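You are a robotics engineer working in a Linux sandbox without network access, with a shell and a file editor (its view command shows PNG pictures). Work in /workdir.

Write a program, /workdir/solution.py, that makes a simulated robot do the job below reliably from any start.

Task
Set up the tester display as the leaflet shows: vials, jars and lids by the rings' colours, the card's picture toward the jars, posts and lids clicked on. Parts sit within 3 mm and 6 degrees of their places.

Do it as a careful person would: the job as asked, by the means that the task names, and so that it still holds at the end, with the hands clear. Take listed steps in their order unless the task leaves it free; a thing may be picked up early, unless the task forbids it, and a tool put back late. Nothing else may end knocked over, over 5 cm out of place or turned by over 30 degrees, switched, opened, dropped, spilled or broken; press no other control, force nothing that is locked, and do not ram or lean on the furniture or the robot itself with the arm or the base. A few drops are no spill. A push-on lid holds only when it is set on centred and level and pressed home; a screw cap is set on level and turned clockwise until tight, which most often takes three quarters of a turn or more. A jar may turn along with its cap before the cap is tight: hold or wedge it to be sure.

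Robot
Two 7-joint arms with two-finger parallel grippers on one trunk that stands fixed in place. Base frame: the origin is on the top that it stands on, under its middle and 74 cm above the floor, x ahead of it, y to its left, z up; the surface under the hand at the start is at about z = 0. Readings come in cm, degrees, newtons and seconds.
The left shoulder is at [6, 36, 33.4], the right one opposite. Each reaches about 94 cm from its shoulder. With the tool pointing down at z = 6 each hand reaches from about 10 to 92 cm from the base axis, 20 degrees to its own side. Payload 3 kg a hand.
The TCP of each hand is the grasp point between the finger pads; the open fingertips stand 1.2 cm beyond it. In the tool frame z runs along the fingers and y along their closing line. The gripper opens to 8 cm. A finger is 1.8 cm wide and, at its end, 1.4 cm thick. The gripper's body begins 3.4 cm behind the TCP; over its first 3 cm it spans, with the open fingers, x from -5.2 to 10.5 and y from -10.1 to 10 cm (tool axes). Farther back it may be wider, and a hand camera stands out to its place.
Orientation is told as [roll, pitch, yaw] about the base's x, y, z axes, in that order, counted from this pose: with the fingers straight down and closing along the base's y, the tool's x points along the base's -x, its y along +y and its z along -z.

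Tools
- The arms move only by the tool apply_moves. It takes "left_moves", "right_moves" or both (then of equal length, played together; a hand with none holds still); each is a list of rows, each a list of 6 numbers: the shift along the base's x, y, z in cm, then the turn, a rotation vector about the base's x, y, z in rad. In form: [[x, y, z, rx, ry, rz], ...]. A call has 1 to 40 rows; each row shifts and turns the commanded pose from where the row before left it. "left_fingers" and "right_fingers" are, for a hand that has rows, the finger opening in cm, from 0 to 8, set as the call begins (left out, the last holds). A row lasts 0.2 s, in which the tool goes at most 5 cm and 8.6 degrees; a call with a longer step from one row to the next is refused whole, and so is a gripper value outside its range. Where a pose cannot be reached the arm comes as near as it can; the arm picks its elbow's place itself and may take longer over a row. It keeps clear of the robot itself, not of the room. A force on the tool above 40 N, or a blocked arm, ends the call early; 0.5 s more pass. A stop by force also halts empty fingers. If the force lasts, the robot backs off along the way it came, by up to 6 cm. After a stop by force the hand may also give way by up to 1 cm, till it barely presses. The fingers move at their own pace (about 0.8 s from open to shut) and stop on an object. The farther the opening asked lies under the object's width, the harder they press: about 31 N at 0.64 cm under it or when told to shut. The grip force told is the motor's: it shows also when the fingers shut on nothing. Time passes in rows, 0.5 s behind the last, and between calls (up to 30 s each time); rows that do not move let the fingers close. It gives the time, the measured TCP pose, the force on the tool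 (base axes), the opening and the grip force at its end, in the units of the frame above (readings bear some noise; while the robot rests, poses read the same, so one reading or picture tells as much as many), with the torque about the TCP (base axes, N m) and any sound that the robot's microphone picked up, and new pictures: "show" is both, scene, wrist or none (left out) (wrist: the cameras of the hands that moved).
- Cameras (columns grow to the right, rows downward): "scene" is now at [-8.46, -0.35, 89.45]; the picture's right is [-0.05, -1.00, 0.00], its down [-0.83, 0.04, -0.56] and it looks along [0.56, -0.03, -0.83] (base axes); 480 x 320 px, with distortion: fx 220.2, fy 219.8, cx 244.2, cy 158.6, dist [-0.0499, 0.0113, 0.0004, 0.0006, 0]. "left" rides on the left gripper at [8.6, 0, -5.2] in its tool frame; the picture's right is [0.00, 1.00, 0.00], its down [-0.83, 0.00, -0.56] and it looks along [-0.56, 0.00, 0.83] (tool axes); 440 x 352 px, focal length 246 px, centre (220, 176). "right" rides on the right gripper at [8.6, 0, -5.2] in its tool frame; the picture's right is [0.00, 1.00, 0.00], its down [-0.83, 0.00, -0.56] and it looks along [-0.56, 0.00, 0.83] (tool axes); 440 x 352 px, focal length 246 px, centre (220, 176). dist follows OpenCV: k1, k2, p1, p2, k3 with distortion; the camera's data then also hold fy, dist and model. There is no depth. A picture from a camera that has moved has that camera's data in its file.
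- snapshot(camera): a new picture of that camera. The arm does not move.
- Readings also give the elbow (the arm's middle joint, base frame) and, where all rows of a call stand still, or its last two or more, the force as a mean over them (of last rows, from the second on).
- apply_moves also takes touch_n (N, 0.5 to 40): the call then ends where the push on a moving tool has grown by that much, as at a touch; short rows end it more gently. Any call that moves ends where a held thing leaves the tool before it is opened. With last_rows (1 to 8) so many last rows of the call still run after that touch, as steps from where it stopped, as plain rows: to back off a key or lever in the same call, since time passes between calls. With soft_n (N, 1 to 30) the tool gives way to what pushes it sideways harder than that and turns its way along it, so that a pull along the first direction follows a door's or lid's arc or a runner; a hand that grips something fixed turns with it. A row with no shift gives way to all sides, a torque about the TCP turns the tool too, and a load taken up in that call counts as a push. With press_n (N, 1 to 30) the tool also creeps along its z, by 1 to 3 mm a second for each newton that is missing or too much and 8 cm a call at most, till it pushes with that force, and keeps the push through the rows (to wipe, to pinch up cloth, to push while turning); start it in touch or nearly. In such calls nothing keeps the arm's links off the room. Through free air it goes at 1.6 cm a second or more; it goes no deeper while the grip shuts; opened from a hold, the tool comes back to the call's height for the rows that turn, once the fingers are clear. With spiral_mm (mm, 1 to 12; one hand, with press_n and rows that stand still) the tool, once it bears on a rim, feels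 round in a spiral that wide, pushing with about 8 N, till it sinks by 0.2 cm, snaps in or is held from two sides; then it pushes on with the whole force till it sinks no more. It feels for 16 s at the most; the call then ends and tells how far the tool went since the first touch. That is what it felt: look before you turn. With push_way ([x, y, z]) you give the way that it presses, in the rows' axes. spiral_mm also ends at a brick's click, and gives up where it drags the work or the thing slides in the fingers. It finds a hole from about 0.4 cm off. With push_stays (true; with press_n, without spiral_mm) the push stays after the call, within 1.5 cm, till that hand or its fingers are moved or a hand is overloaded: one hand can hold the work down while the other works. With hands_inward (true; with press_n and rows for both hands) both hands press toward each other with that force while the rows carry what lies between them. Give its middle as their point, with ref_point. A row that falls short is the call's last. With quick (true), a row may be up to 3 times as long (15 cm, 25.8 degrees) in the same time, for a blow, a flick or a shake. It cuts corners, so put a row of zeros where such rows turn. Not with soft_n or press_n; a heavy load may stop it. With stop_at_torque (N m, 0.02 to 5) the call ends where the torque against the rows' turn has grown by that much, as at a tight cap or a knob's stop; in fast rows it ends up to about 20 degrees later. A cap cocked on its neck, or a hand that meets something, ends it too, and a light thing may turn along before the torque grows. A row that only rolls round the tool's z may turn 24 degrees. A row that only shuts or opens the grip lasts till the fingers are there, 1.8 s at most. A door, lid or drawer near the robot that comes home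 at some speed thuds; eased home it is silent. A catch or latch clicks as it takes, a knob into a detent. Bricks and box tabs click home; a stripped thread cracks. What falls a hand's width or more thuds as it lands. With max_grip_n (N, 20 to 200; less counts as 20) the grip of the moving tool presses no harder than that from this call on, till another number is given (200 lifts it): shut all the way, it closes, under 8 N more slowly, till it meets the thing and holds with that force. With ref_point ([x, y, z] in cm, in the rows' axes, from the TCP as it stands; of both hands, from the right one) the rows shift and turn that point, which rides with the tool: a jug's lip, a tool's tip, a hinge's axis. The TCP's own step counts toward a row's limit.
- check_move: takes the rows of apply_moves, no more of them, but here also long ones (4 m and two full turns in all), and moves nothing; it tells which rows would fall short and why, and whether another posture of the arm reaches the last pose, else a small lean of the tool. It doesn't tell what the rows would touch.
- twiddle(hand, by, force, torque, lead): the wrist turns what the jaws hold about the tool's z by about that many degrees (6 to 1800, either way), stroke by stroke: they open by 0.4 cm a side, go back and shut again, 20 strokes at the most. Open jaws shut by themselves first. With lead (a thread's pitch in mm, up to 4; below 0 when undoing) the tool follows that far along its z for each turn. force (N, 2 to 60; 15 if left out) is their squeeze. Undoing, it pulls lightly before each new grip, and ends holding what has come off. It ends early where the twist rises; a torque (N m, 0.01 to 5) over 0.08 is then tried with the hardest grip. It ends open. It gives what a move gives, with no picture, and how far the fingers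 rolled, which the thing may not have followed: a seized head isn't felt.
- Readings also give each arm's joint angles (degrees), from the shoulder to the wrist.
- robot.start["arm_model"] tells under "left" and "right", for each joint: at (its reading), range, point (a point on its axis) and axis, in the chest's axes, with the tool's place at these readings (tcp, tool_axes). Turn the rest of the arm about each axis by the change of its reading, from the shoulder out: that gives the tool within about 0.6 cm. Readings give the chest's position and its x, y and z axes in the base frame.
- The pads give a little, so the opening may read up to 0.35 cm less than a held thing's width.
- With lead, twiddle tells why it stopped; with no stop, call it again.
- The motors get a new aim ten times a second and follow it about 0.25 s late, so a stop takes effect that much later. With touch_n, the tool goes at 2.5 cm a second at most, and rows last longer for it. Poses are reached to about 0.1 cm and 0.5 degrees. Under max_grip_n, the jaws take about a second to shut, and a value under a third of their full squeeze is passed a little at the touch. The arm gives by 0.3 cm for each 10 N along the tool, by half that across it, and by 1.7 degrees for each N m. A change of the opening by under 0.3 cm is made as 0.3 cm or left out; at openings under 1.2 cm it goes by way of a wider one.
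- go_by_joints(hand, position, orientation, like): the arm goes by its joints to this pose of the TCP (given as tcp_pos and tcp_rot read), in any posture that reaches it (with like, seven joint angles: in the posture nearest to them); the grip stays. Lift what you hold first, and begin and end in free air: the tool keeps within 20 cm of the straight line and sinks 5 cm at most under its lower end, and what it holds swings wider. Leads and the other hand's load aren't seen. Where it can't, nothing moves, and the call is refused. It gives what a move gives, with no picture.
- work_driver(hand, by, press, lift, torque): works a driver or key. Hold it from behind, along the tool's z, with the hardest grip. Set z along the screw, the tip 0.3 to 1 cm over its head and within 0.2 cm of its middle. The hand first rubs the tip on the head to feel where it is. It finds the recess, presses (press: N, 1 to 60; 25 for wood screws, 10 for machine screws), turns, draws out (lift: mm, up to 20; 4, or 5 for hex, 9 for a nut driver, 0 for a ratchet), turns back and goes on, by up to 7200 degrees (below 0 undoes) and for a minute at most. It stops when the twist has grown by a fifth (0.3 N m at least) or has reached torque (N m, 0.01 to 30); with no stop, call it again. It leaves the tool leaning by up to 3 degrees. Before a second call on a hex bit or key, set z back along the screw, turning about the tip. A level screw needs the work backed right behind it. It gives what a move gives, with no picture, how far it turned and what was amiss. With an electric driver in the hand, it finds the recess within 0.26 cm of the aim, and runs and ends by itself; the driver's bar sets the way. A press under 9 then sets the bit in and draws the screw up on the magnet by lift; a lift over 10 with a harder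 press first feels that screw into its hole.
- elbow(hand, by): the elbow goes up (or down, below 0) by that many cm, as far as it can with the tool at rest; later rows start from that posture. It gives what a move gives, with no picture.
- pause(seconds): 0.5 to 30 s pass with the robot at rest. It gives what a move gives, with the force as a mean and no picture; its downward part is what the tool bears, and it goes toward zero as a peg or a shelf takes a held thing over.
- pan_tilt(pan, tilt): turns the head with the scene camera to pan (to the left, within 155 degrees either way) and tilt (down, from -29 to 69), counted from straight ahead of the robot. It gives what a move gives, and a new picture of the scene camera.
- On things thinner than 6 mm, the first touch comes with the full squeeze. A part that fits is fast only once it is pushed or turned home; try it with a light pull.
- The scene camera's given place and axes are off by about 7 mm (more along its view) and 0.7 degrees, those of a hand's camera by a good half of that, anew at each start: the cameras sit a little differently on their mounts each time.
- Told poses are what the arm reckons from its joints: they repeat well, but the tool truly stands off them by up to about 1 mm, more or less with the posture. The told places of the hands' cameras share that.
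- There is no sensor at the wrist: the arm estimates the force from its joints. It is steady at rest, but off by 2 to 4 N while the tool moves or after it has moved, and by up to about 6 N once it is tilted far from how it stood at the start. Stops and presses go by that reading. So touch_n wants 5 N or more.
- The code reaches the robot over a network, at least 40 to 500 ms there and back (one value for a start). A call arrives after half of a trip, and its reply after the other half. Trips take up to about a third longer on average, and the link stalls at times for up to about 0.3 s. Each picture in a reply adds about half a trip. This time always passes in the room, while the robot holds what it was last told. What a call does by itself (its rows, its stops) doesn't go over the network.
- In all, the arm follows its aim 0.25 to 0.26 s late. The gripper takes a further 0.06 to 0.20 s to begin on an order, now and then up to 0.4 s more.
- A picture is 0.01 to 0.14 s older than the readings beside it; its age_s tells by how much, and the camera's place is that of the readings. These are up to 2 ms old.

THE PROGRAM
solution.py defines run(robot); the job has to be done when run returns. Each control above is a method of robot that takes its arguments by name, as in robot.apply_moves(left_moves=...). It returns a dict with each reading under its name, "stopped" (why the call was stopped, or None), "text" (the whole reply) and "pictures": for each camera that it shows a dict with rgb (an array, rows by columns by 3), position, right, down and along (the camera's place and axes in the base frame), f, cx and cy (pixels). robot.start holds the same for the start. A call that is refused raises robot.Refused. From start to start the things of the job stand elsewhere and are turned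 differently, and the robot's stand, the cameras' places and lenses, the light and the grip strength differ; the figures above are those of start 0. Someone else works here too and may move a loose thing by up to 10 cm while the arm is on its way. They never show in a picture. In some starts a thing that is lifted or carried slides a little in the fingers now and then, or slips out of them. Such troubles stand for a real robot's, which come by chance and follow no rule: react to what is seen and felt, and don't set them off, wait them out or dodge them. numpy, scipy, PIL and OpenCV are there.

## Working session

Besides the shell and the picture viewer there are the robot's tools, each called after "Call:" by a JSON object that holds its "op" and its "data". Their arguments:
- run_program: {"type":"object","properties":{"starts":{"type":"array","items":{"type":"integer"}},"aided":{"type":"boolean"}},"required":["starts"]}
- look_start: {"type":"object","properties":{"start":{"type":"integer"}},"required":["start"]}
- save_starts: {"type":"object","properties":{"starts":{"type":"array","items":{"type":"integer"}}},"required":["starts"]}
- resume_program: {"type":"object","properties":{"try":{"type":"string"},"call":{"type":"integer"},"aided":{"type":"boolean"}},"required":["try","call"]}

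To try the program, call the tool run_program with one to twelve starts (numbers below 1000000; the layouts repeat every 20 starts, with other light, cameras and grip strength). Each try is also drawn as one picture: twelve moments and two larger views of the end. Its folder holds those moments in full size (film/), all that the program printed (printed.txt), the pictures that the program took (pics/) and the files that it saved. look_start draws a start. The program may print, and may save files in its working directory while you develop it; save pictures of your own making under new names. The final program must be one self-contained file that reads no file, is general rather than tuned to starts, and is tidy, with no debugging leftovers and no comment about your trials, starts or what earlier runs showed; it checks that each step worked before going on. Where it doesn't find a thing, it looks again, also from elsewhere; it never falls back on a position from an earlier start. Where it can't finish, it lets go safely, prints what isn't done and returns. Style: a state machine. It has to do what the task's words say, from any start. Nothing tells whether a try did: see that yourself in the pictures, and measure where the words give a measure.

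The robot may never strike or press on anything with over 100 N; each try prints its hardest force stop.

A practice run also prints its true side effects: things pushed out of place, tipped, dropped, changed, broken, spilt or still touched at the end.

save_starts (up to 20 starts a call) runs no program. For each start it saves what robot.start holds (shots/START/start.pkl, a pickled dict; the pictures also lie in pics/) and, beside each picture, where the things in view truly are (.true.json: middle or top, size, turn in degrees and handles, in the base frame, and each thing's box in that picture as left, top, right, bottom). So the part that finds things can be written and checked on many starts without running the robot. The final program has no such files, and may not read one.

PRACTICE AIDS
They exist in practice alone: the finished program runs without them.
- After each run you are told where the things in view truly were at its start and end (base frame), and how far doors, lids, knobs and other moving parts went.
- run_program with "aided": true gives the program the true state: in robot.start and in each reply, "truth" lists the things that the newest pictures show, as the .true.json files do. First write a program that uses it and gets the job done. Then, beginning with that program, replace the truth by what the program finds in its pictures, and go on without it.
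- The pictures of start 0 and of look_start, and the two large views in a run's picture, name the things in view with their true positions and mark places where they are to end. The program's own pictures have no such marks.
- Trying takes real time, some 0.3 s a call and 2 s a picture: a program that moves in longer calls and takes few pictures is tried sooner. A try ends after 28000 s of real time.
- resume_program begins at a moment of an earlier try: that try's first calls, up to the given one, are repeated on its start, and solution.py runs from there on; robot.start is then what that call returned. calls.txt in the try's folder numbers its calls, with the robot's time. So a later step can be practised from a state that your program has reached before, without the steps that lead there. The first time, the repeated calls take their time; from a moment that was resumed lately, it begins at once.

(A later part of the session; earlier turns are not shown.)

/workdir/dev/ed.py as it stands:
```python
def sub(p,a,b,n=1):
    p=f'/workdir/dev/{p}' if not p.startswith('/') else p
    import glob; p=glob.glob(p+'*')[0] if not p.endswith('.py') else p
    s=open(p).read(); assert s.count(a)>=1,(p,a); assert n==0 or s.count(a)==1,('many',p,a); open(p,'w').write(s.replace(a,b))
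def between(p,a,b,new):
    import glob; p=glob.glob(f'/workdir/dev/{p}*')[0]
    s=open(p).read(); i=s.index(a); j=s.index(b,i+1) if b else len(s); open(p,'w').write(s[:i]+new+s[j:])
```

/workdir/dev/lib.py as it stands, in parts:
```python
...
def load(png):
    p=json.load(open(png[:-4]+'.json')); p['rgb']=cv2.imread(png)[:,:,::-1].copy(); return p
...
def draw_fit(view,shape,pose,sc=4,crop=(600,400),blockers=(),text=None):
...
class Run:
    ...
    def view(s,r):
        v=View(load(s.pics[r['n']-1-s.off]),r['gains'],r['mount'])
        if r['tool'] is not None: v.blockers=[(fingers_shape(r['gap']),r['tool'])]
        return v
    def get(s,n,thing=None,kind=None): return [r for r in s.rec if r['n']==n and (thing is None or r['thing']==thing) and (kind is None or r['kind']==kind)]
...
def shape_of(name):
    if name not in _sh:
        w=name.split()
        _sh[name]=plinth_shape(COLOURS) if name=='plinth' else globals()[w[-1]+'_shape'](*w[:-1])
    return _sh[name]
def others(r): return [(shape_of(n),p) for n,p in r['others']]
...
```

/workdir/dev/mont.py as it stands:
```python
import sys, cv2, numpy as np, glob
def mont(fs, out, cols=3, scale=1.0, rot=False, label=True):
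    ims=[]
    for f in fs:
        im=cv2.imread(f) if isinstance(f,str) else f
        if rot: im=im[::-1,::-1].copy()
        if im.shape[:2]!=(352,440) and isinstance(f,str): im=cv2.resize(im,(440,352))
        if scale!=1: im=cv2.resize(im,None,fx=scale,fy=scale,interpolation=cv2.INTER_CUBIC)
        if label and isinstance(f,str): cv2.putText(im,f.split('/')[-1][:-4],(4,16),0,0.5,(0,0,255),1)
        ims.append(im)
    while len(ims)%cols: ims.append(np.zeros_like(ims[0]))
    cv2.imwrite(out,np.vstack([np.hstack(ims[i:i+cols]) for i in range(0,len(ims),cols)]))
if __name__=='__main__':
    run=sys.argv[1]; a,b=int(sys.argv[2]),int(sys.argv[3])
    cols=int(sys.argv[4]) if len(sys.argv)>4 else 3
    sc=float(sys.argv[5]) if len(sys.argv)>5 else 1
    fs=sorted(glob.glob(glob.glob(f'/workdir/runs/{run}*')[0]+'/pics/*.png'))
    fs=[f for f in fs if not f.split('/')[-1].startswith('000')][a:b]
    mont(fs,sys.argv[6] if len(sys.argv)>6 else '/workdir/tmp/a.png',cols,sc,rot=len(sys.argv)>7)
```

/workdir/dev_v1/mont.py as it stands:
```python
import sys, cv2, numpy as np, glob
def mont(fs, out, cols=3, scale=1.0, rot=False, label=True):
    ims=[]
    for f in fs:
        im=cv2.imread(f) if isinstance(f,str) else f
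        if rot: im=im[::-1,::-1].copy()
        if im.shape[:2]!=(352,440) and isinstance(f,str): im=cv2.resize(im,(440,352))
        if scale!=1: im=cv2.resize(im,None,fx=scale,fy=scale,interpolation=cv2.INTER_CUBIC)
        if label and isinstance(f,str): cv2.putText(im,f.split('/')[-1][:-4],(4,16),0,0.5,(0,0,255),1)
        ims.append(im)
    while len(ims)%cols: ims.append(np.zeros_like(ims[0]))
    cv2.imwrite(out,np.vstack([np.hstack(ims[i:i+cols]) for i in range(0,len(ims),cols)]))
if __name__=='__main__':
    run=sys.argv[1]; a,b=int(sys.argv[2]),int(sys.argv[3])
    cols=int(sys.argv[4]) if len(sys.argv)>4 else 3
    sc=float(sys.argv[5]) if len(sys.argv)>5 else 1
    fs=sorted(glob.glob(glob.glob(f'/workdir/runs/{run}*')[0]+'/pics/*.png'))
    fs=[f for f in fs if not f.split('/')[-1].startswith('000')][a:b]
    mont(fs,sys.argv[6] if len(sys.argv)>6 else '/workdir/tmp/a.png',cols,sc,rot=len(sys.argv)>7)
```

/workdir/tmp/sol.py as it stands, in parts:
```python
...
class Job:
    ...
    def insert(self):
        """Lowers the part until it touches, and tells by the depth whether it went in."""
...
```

View /workdir/tmp/m.png

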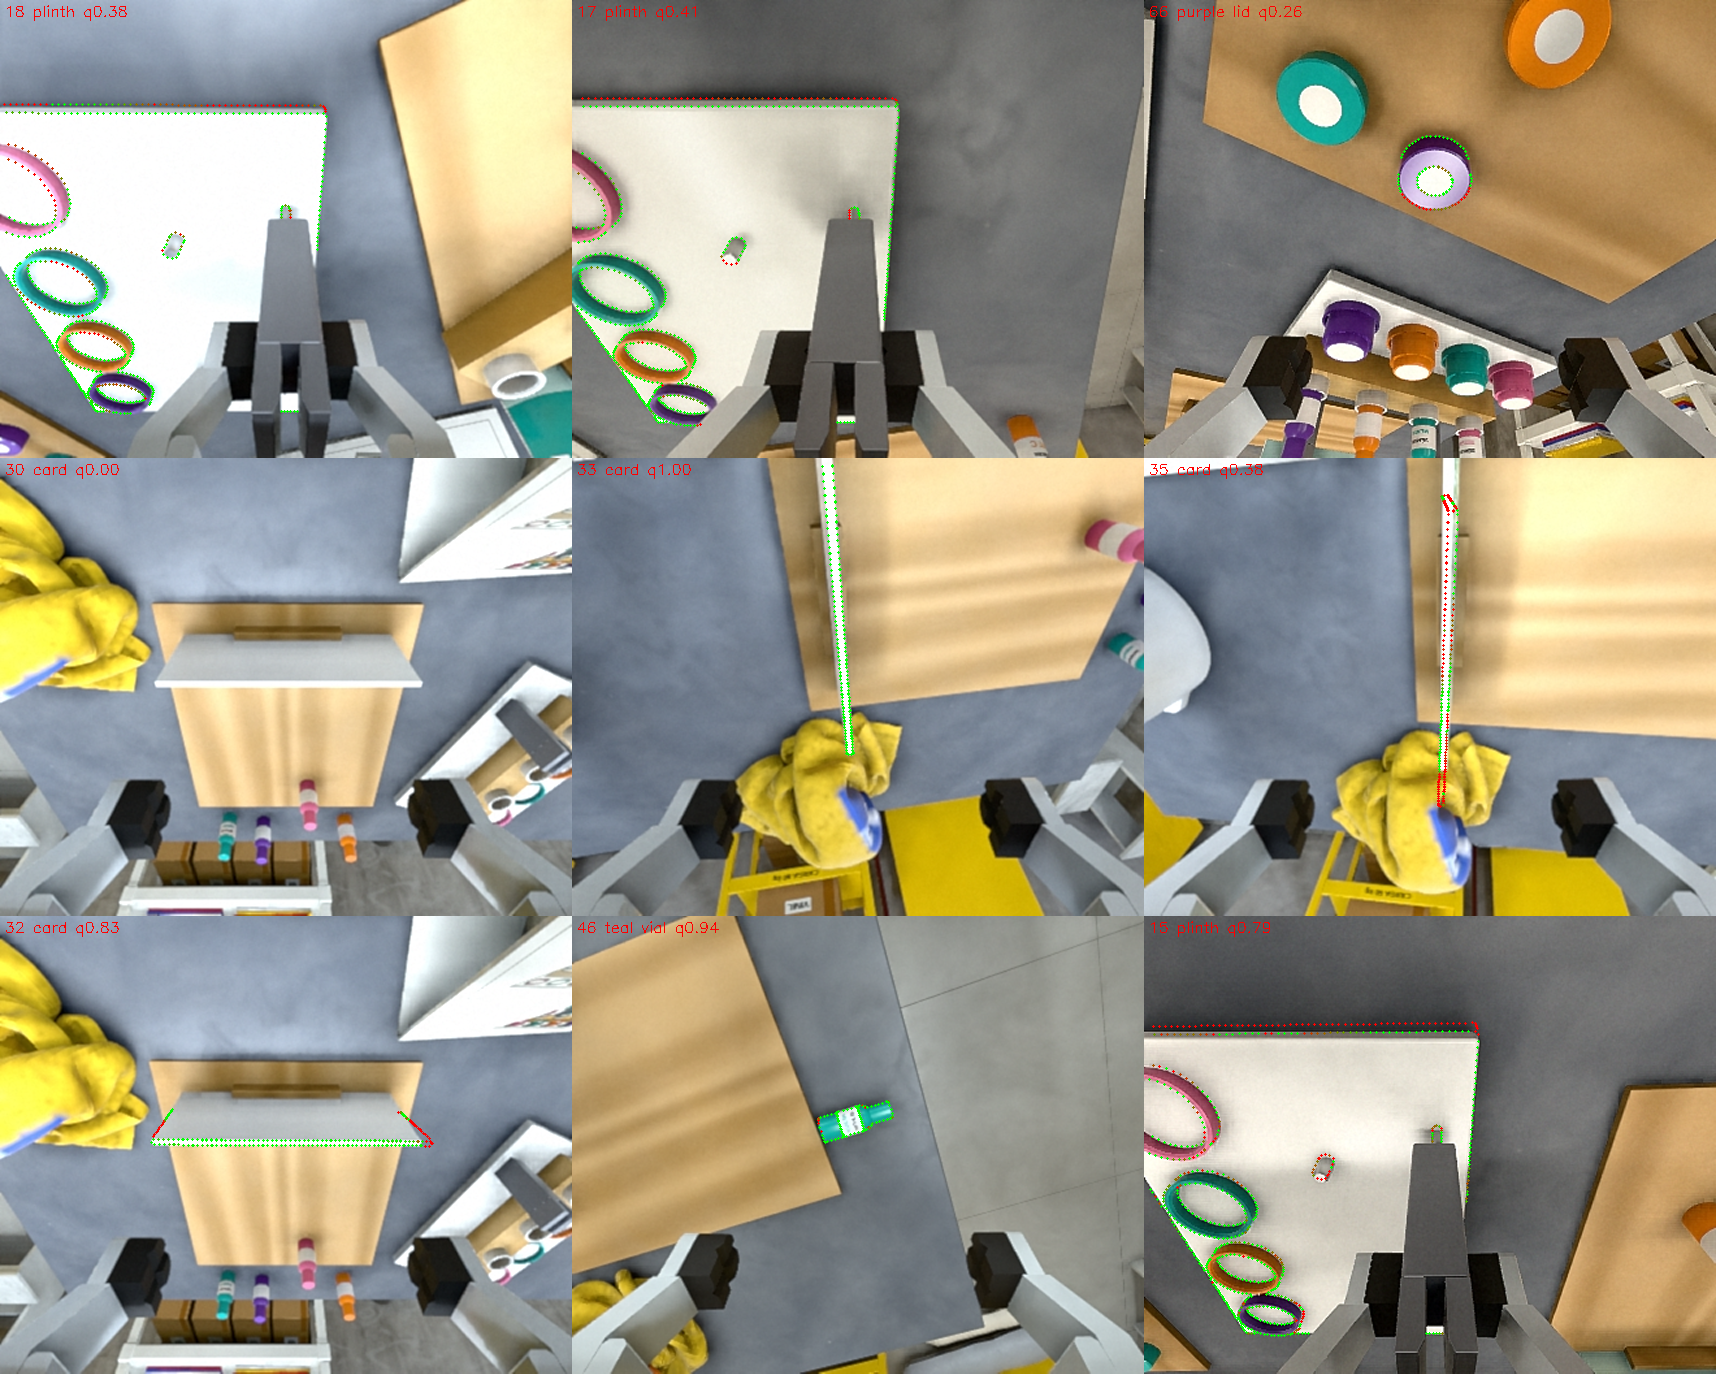

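```bash
cd /workdir; grep -h -A4 "calib \[" runs/013_start3/log.txt | cut -c18-190 | sed 's/np.float64//g'; grep -h "calib \[" runs/013_start[12]/log.txt | cut -c18-190 | sed 's/np.float64//g'; grep -h "plinth q" runs/013_start3/log.txt | cut -c20-110 | head -8;  cat > tmp/v.py <<'E'
import sys; sys.path.insert(0,'/workdir/dev')
from lib import *
A,B,C=Run('013_start1'),Run('013_start2'),Run('013_start3')
def z(R,n,box,sc=5):
    r=R.get(n,'plinth','match')[0]; im=draw_fit(R.view(r),shape_of('plinth'),r['pose'],sc,None,others(r))
    return im[box[1]*sc:(box[1]+150)*sc,box[0]*sc:(box[0]+115)*sc]
mont([z(A,18,(0,105)),z(B,17,(0,110)),z(C,15,(10,130))],'/workdir/tmp/m.png',3)
E
python3 tmp/v.py; python3 - <<'E'
import pickle,numpy as np,glob
np.set_printoptions(precision=3,suppress=True)
E=[e for f in glob.glob('/workdir/runs/013*/err.pkl') for e in pickle.load(open(f,'rb'))]
for st in ('approach','grasp','carry','insert','release'):
    a=np.array([e[3] for e in E if e[2]==st])*[1,1,1,57,57,57]; print(st,len(a),a.mean(0),a.std(0),np.percentile(np.hypot(a[:,0],a[:,1]),[50,90,99]))
E
```

```text
]   calib [-0.16 -0.18 -0.03] [-0.03 -0.29 -0.29] (54.00,-6.26,-0.00) y177.3 t0.0 [(0.97), (0.98), (0.98), (0.98)] [1.01 1.01 1.  ]
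]      res [-0.05  0.    0.04  0.18 -0.03  0.03]
]      res [-0.    0.02  0.01  0.02 -0.01 -0.02]
]      res [0.02 0.   0.04 0.02 0.03 0.01]
]      res [ 0.02 -0.02 -0.03 -0.07  0.03 -0.01]

]   calib [ 0.45 -0.39  0.73] [-0.45 -0.11 -0.28] (54.12,-6.16,0.00) y177.2 t0.0 [(0.48), (0.97), (0.98), (0.97)] [1.03 1.05 1.  ]
]      res [-0.    0.03 -0.01  0.23  0.05  0.02]
]      res [-0.02  0.    0.02  0.1  -0.03  0.  ]
]      res [ 0.02  0.01  0.02  0.13  0.07 -0.  ]
]      res [ 0.   -0.02 -0.03 -0.09 -0.01 -0.01]
]   calib [-0.13  0.15 -0.35] [-0.03  0.22  0.16] (53.63,-4.30,-0.00) y156.6 t0.0 [(0.31), (0.94), (0.86), (0.93)] [1.27 1.14 1.  ]
]   calib [-0.04 -0.01 -0.7 ] [ 0.15  0.05 -0.04] (53.62,-4.37,-0.01) y156.9 t0.0 [(0.92), (0.99), (0.97), (0.97)] [1.22 1.11 1.  ]
]   calib [0.3  0.27 0.79] [-0.06 -0.13 -0.07] (51.29,3.29,0.00) y-107.0 t0.0 [(0.07), (0.78), (0.69), (0.78)] [1.   1.   1.02]
]   calib [ 0.17  0.25 -0.89] [0.3  0.11 0.15] (51.24,3.35,-0.01) y-106.8 t0.0 [(0.07), (0.83), (0.55), (0.7)] [1.13 1.05 1.  ]
  match 15 plinth q0.79 v0.69 (54.13,-6.33,0.09) y178.0 t0.2 d [ 0.01 -0.16  0.09]
  match 16 plinth q0.94 v0.68 (53.99,-6.27,0.05) y177.5 t0.2 d [-0.14  0.06 -0.04]
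  match 17 plinth q0.97 v0.90 (53.97,-6.23,-0.02) y177.6 t0.3 d [-0.02  0.05 -0.07]
  match 20 plinth q0.94 v0.25 (54.16,-6.08,0.10) y177.5 t0.4 d [0.19 0.15 0.13]
  match 21 plinth q0.98 v0.47 (54.20,-6.08,0.06) y177.5 t0.4 d [ 0.04  0.   -0.05]
  match 25 plinth q0.89 v0.33 (54.18,-6.07,0.04) y177.6 t0.2 d [-0.02  0.01 -0.01]
  match 26 plinth q0.99 v0.63 (54.18,-6.06,0.02) y177.4 t0.3 d [-0.01  0.01 -0.02]
  match 30 plinth q0.98 v0.65 (54.03,-6.18,0.02) y177.5 t0.4 d [-0.15 -0.12 -0.  ]
approach 84 [-0.005  0.004  0.014 -0.025  0.028 -0.002] [0.036 0.044 0.048 0.121 0.143 0.119] [0.041 0.092 0.116]
grasp 66 [-0.005  0.016  0.005 -0.04  -0.    -0.022] [0.039 0.036 0.045 0.088 0.146 0.166] [0.045 0.083 0.107]
carry 71 [-0.012  0.014 -0.003  0.013 -0.005 -0.014] [0.057 0.052 0.058 0.104 0.123 0.142] [0.065 0.122 0.197]
insert 26 [ 0.006  0.023  0.026  0.007 -0.033  0.005] [0.062 0.052 0.088 0.152 0.194 0.16 ] [0.059 0.136 0.211]
release 45 [-0.029  0.007 -0.003  0.012  0.032  0.023] [0.068 0.041 0.076 0.166 0.191 0.108] [0.036 0.117 0.286]
```

View /workdir/tmp/m.png

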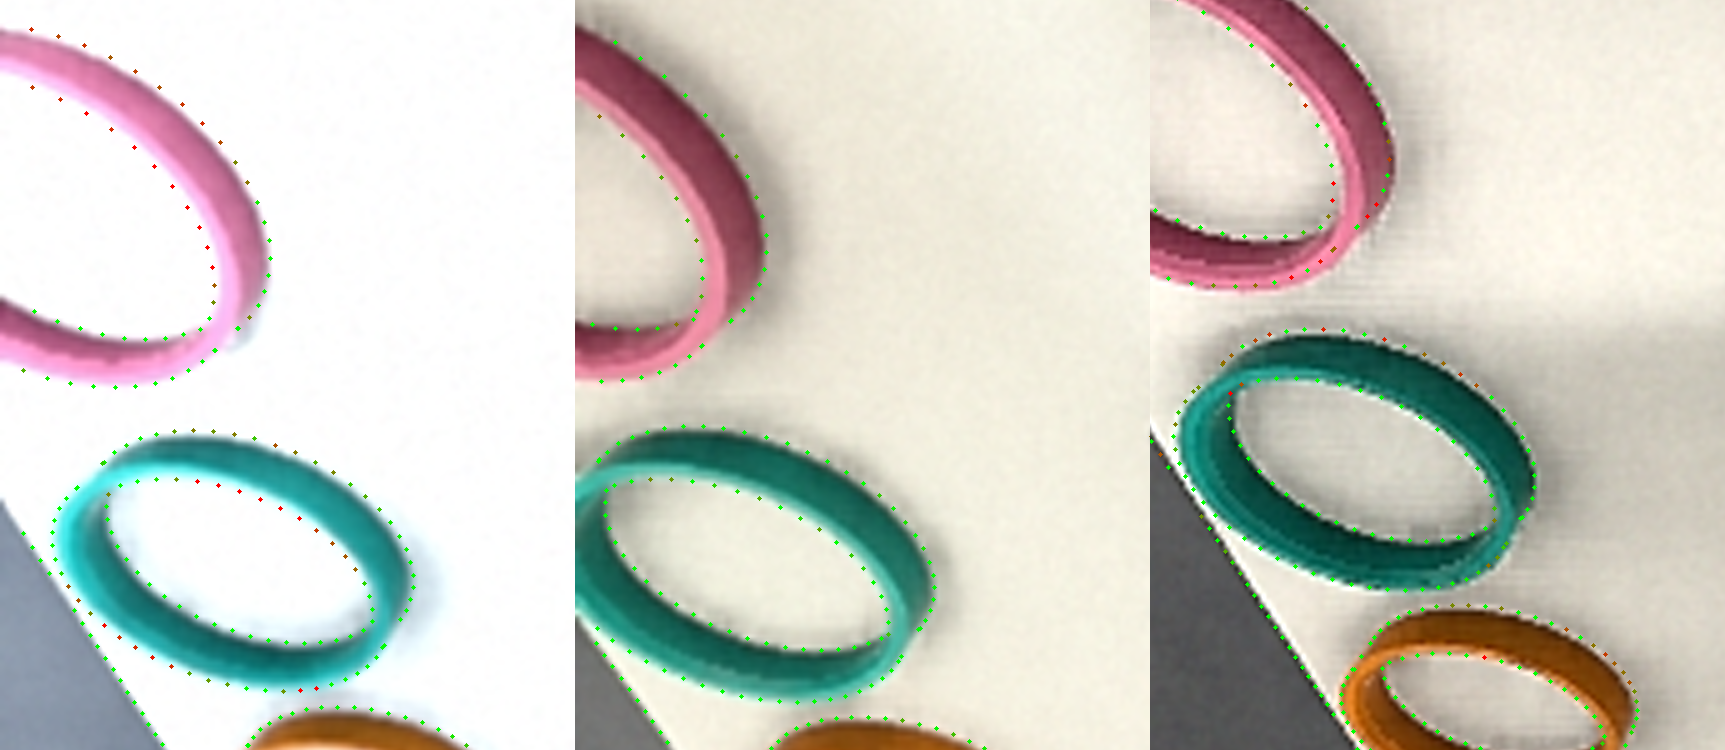

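```bash
cd /workdir/dev; wc -l p*.py tail.py lib.py ed.py; cat p1_geom.py p2_parts.py
```

```text
  247 p1_geom.py
   84 p2_parts.py
  323 p3_vision.py
  177 p4_arm.py
  230 p5_world.py
  140 p6_plan.py
  406 p7_job.py
  128 tail.py
   63 lib.py
    7 ed.py
 1805 total
"""Sets up the tester display in the leaflet's order: posts, riser, card, vials, jars, lids.

Lengths are in cm and angles in degrees. A pose is a 4 x 4 matrix in the base frame. A part's
own frame has its origin in the middle of its underside, z up and x along its length.
"""
from dataclasses import dataclass
from functools import cache

import cv2
import numpy as np
from scipy.optimize import least_squares, linear_sum_assignment
from scipy.spatial.transform import Rotation

# ------------------------------------------------------------------------------------ poses

UP = np.array([0.0, 0.0, 1.0])
TOOL_DOWN = np.diag([-1.0, 1.0, -1.0])


def turn(axis, degrees):
    return Rotation.from_euler(axis, degrees, degrees=True).as_matrix()


def pose_of(position=(0, 0, 0), axes=None):
    pose = np.eye(4)
    pose[:3, 3] = position
    if axes is not None:
        pose[:3, :3] = axes
    return pose


def upright(x, y, z, yaw=0.0):
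    return pose_of((x, y, z), turn("z", yaw))


def inverse(pose):
    axes = pose[:3, :3].T
    return pose_of(-axes @ pose[:3, 3], axes)


def apply(pose, points):
    return np.asarray(points, float) @ pose[:3, :3].T + pose[:3, 3]


def shifted(pose, shift):
    return pose_of(pose[:3, 3] + shift, pose[:3, :3])


def raised(pose, height):
    return shifted(pose, (height - pose[2, 3]) * UP)


def nudged(pose, twist):
    """The pose shifted by twist[:3] and turned about its origin by twist[3:] (radians)."""
    return pose_of(pose[:3, 3] + twist[:3], cv2.Rodrigues(np.array(twist[3:], float))[0] @ pose[:3, :3])


def twist_between(start, end):
    spin = Rotation.from_matrix(end[:3, :3] @ start[:3, :3].T).as_rotvec()
    return np.concatenate([end[:3, 3] - start[:3, 3], spin])


def covariance_of(spreads, axes=np.eye(3)):
    """The covariance of a twist from its spreads: three shifts and three turns (degrees) along `axes`."""
    frame = np.kron(np.eye(2), axes)
    return frame @ np.diag(np.square([*spreads[:3], *np.radians(spreads[3:])])) @ frame.T


def yaw_of(pose):
    return float(np.degrees(np.arctan2(pose[1, 0], pose[0, 0])))


def tilt_of(pose):
    return float(np.degrees(np.arccos(np.clip(pose[2, 2], -1, 1))))


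def wrap(angle, period=360.0):
    return (angle + period / 2) % period - period / 2


def unit(vectors):
    vectors = np.asarray(vectors, float)
    return vectors / np.maximum(np.linalg.norm(vectors, axis=-1, keepdims=True), 1e-9)


def tool_axes(heading, lean=0.0):
    """Fingers down, the camera looking toward `heading`, the hand leaning to the camera's side."""
    return turn("z", heading) @ turn("y", -lean) @ TOOL_DOWN


# ----------------------------------------------------------------------------------- solids


class Box:
    def __init__(self, paint, x, y, z):
        self.paint = paint
        self.low, self.high = np.array([x, y, z], float).T
        self.middle, self.half = (self.low + self.high) / 2, (self.high - self.low) / 2

    def hit(self, eye, rays):
        """How far along each ray the solid is met (inf if not), and the axis of the face met."""
        safe = np.where(np.abs(rays) < 1e-9, 1e-9, rays)
        first, second = (self.low - eye) / safe, (self.high - eye) / safe
        entries = np.minimum(first, second)
        near, far = entries.max(axis=1), np.maximum(first, second).min(axis=1)
        return np.where((near < far) & (near > 0), near, np.inf), entries.argmax(axis=1)

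    def distance(self, points):
        beyond = np.abs(points - self.middle) - self.half
        return np.linalg.norm(np.maximum(beyond, 0), axis=-1) + np.minimum(beyond.max(axis=-1), 0)

    def edges(self, eye, spacing):
        """Points along the lines that may show in a picture, and the lines' directions."""
        points, tangents = [], []
        for axis in range(3):
            along = spread(self.half[axis], spacing)
            for first in (-1, 1):
                for second in (-1, 1):
                    corner = self.middle + np.roll([0, first, second], axis) * self.half
                    points.append(corner + np.outer(along, np.eye(3)[axis]))
                    tangents.append(np.tile(np.eye(3)[axis], (len(along), 1)))
        return np.vstack(points), np.vstack(tangents)


class Tube:
    """An upright cylinder, hollow if it has a bore."""

    def __init__(self, paint, radius, z, bore=0.0, at=(0.0, 0.0)):
        self.paint, self.radius, self.bore = paint, radius, bore
        self.low, self.high = np.array([*np.subtract(at, radius), z[0]]), np.array([*np.add(at, radius), z[1]])
        self.middle, self.half = (self.low + self.high) / 2, (self.high - self.low) / 2

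    def hit(self, eye, rays):
        eye = eye - self.middle
        square = np.maximum((rays[:, :2] ** 2).sum(axis=1), 1e-12)
        closest = -(rays[:, :2] @ eye[:2]) / square
        miss = eye[:2] @ eye[:2] - square * closest ** 2
        hits = []
        for radius, side in ((self.radius, -1), (self.bore, 1)):
            reach = closest + side * np.sqrt(np.maximum(radius ** 2 - miss, 0) / square)
            met = (miss < radius ** 2 - 1e-9) & (np.abs(eye[2] + reach * rays[:, 2]) <= self.half[2])
            hits.append(np.where(met & (reach > 0), reach, np.inf))
        rise = np.where(np.abs(rays[:, 2]) < 1e-9, 1e-9, rays[:, 2])
        reach = (-np.sign(rise) * self.half[2] - eye[2]) / rise
        off = np.linalg.norm(eye[:2] + reach[:, None] * rays[:, :2], axis=1)
        hits.append(np.where((off <= self.radius) & (off >= self.bore) & (reach > 0), reach, np.inf))
        return np.min(hits, axis=0), np.where(np.argmin(hits, axis=0) == 2, 2, 0)

    def distance(self, points):
        offset = points - self.middle
        beyond = np.stack([np.linalg.norm(offset[..., :2], axis=-1) - self.radius,
                           np.abs(offset[..., 2]) - self.half[2]], axis=-1)
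        return np.linalg.norm(np.maximum(beyond, 0), axis=-1) + np.minimum(beyond.max(axis=-1), 0)

    def edges(self, eye, spacing):
        points, tangents = [], []
        for radius in (self.radius, self.bore) if self.bore else (self.radius,):
            angle = np.linspace(0, 2 * np.pi, max(10, int(2 * np.pi * radius / spacing)), endpoint=False)
            outward = np.stack([np.cos(angle), np.sin(angle), 0 * angle], axis=1)
            for side in (-1, 1):
                points.append(self.middle + radius * outward + side * self.half[2] * UP)
                tangents.append(np.cross(UP, outward))
        toward = (eye - self.middle)[:2]
        if np.hypot(*toward) > self.radius:
            along = spread(self.half[2], spacing)
            for side in (-1, 1):
                angle = np.arctan2(toward[1], toward[0]) + side * np.arccos(self.radius / np.hypot(*toward))
                flank = self.middle + self.radius * np.array([np.cos(angle), np.sin(angle), 0])
                points.append(flank + np.outer(along, UP))
                tangents.append(np.tile(UP, (len(along), 1)))
        return np.vstack(points), np.vstack(tangents)


class Slanted:
    """A solid that is set at a pose of its own within its body."""

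    def __init__(self, solid, pose):
        self.solid, self.pose, self.back, self.paint = solid, pose, inverse(pose), solid.paint

    def hit(self, eye, rays):
        return self.solid.hit(apply(self.back, eye), rays @ self.pose[:3, :3])

    def distance(self, points):
        return self.solid.distance(apply(self.back, points))

    def edges(self, eye, spacing):
        points, tangents = self.solid.edges(apply(self.back, eye), spacing)
        return apply(self.pose, points), tangents @ self.pose[:3, :3].T


def spread(half, spacing):
    count = max(1, int(round(2 * half / spacing)))
    return ((np.arange(count) + 0.5) / count * 2 - 1) * half


class Shape:
    """A rigid body made of solids.

    `symmetry` is the turn about z that maps it onto itself (0: any). `cue` is a plainer shape to
    search for in its stead, and `ground` the paint that surrounds it, if that is known.
    """

    def __init__(self, solids, symmetry=360, cue=None, ground=None):
        self.solids, self.symmetry, self.cue, self.ground = solids, symmetry, cue or self, ground
        self.skin = self.edges(np.array([50.0, 0, 0]), 0.5)[0]
        self.middle = (self.skin.min(axis=0) + self.skin.max(axis=0)) / 2
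        self.half = self.skin.max(axis=0) - self.middle
        self.radius = np.linalg.norm(self.half)
        self.templates = {}

    def edges(self, eye, spacing):
        points, tangents = zip(*(solid.edges(eye, spacing) for solid in self.solids))
        return np.vstack(points), np.vstack(tangents)

    def cast(self, eye, rays):
        """Per ray: how far the body is, which solid is met (-1: none), and the axis of the face met."""
        reach, face = np.array([solid.hit(eye, rays) for solid in self.solids]).transpose(1, 0, 2)
        index, each = reach.argmin(axis=0), np.arange(len(rays))
        return reach[index, each], np.where(np.isfinite(reach[index, each]), index, -1), face[index, each]

    def distance(self, points):
        return min(solid.distance(points).min() for solid in self.solids)

    def nearest_alike(self, pose, other):
        """Of the poses that look just like `pose`, the one that is nearest to `other`."""
        axes = pose[:3, :3].T @ other[:3, :3]
        spin = np.degrees(np.arctan2(axes[1, 0] - axes[0, 1], axes[0, 0] + axes[1, 1]))
        return pose @ upright(0, 0, 0, spin - wrap(spin, self.symmetry) if self.symmetry else spin)

    def separation(self, pose, other):
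        """How far any point of the body moves at most between two poses."""
        moves = apply(self.nearest_alike(pose, other), self.skin) - apply(other, self.skin)
        return np.linalg.norm(moves, axis=1).max()


def gap_between(shape, pose, other, other_pose, enough=4.0):
    """The clearance between two bodies, exact only where it is less than `enough`."""
    gap = enough
    for first, second, relative in ((shape, other, inverse(other_pose) @ pose),
                                    (other, shape, inverse(pose) @ other_pose)):
        if np.linalg.norm(apply(relative, first.middle) - second.middle) > first.radius + second.radius + enough:
            break
        points = apply(relative, first.skin)
        points = points[np.all(np.abs(points - second.middle) < second.half + enough, axis=1)]
        if len(points):
            gap = min(gap, second.distance(points))
    return gap


# ------------------------------------------------------------------------ the kit and the hand

COLOURS = ("pink", "teal", "orange", "purple")
BOARD_TOP = 0.6                     # the parts stand on the table or on boards this thick
PLINTH_TOP, RISER_TOP, SLOT_FLOOR, JAR_SHOULDER = 1.4, 2.8, 6.2, 2.4
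COLUMNS = (-8.7, -2.9, 2.9, 8.7)    # rings and collars, along the plinth
RING_ROW, RISER_ROW, POST_ROW, POST_SPAN = -5.5, 1.4, 7.1, 7.0


def both_ways(half):
    return -half, half


def plinth_shape(ring_colours):
    solids = [Box("white", both_ways(12.2), both_ways(8.8), (0, PLINTH_TOP))]
    for x, colour in zip(COLUMNS, ring_colours):
        solids.append(Tube(colour, 2.25, (PLINTH_TOP, 2.17), bore=2.02, at=(x, RING_ROW)))
    for side in (-1, 1):
        solids.append(Tube("steel", 0.37, (PLINTH_TOP, 2.55), at=(side * 5.8, RISER_ROW)))
        for offset in (-0.6, 0.6):
            solids.append(Tube("steel", 0.22, (PLINTH_TOP, 2.33), at=(side * POST_SPAN + offset, POST_ROW)))
    return Shape(solids, cue=Shape(solids[:1], 180))


def post_shape():
    return Shape([Box("grey", both_ways(1.3), both_ways(0.9), (0, SLOT_FLOOR - 0.01)),
                  Box("shade", both_ways(1.3), both_ways(0.29), (SLOT_FLOOR - 0.02, SLOT_FLOOR)),
                  *(Box("grey", both_ways(1.3), y, (SLOT_FLOOR - 0.02, 8.0)) for y in ((-0.9, -0.29), (0.29, 0.9)))], 180)


def riser_shape():
    collars = [Tube("white", 1.47, (RISER_TOP, 4.0), bore=1.24, at=(x, 0)) for x in COLUMNS]
    cue = Shape([Tube("steel", 1.47, (RISER_TOP, 4.0), at=(x, 0)) for x in COLUMNS], 180, ground="wood")
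    return Shape([Box("wood", both_ways(10.8), both_ways(2.2), (0, RISER_TOP)), *collars], 180, cue)


def card_shape():
    """Both faces alike; its pose is turned so that the picture is on the side of -y."""
    return Shape([Box("white", both_ways(10.0), both_ways(0.195), (0, 8.4)),
                  Box("print", both_ways(9.99), both_ways(0.2), (2.4, 8.39)),
                  Box("pale", both_ways(9.99), both_ways(0.2), (-0.005, 2.4))], 180)


def vial_shape(colour):
    return Shape([Tube(colour, 1.1, (0, 1.7)), Tube("white", 1.12, (1.7, 3.58)), Tube(colour, 1.1, (3.58, 4.0)),
                  Tube(colour, 0.95, (4.0, 4.25)), Tube(colour, 0.75, (4.25, 6.28))], 0)


def jar_shape(colour):
    return Shape([Tube(colour, 1.88, (0, JAR_SHOULDER)), Tube(colour, 1.56, (JAR_SHOULDER, 3.08)),
                  Tube("white", 1.38, (3.08, 3.11))], 0)


def lid_shape(colour):
    return Shape([Tube(colour, 1.88, (0, 1.28)), Tube("white", 0.9, (1.28, 1.3))], 0)


def leaflet_shape():
    """The leaflet on its stand, facing -y."""
    sheet = Slanted(Box("white", both_ways(20.8), (0, 30.0), (-0.2, 0)), pose_of(axes=turn("x", 60)))
    return Shape([sheet, Box("white", both_ways(20.8), (0, 19.0), (0, 0.2))])


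def fingers_shape(opening):
    solids = []
    for side in (-1, 1):
        for paint, half, inner, outer, z in (("black", 0.9, 0.0, 1.4, (-0.8, 1.2)), ("steel", 0.95, 0.3, 2.0, (-1.7, -0.8)),
                                             ("steel", 1.05, 0.9, 2.7, (-3.7, -1.7))):
            y = sorted((side * (opening / 2 + inner), side * (opening / 2 + outer)))
            solids.append(Box(paint, both_ways(half), y, z))
    return Shape(solids)


HAND_BODY = Shape([
    Box("white", both_ways(2.1), both_ways(10.3), (-7.0, -3.6)),
    Box("white", both_ways(3.1), both_ways(10.3), (-10.5, -7.0)),
    Box("grey", (-5.25, -2.0), both_ways(1.7), (-8.0, -4.2)),
    Box("grey", (7.5, 11.2), both_ways(1.6), (-8.0, -4.2)),
    Box("grey", (2.0, 7.5), both_ways(0.7), (-10.0, -6.4)),
    Tube("white", 9.0, (-15.0, -10.5)),
    Tube("white", 5.5, (-30.0, -15.0))])
CAMERA_IN_TOOL = pose_of((8.6, 0, -5.2), np.array([[0, 1, 0], [-0.828, 0, -0.5608], [-0.5608, 0, 0.828]]).T)
```

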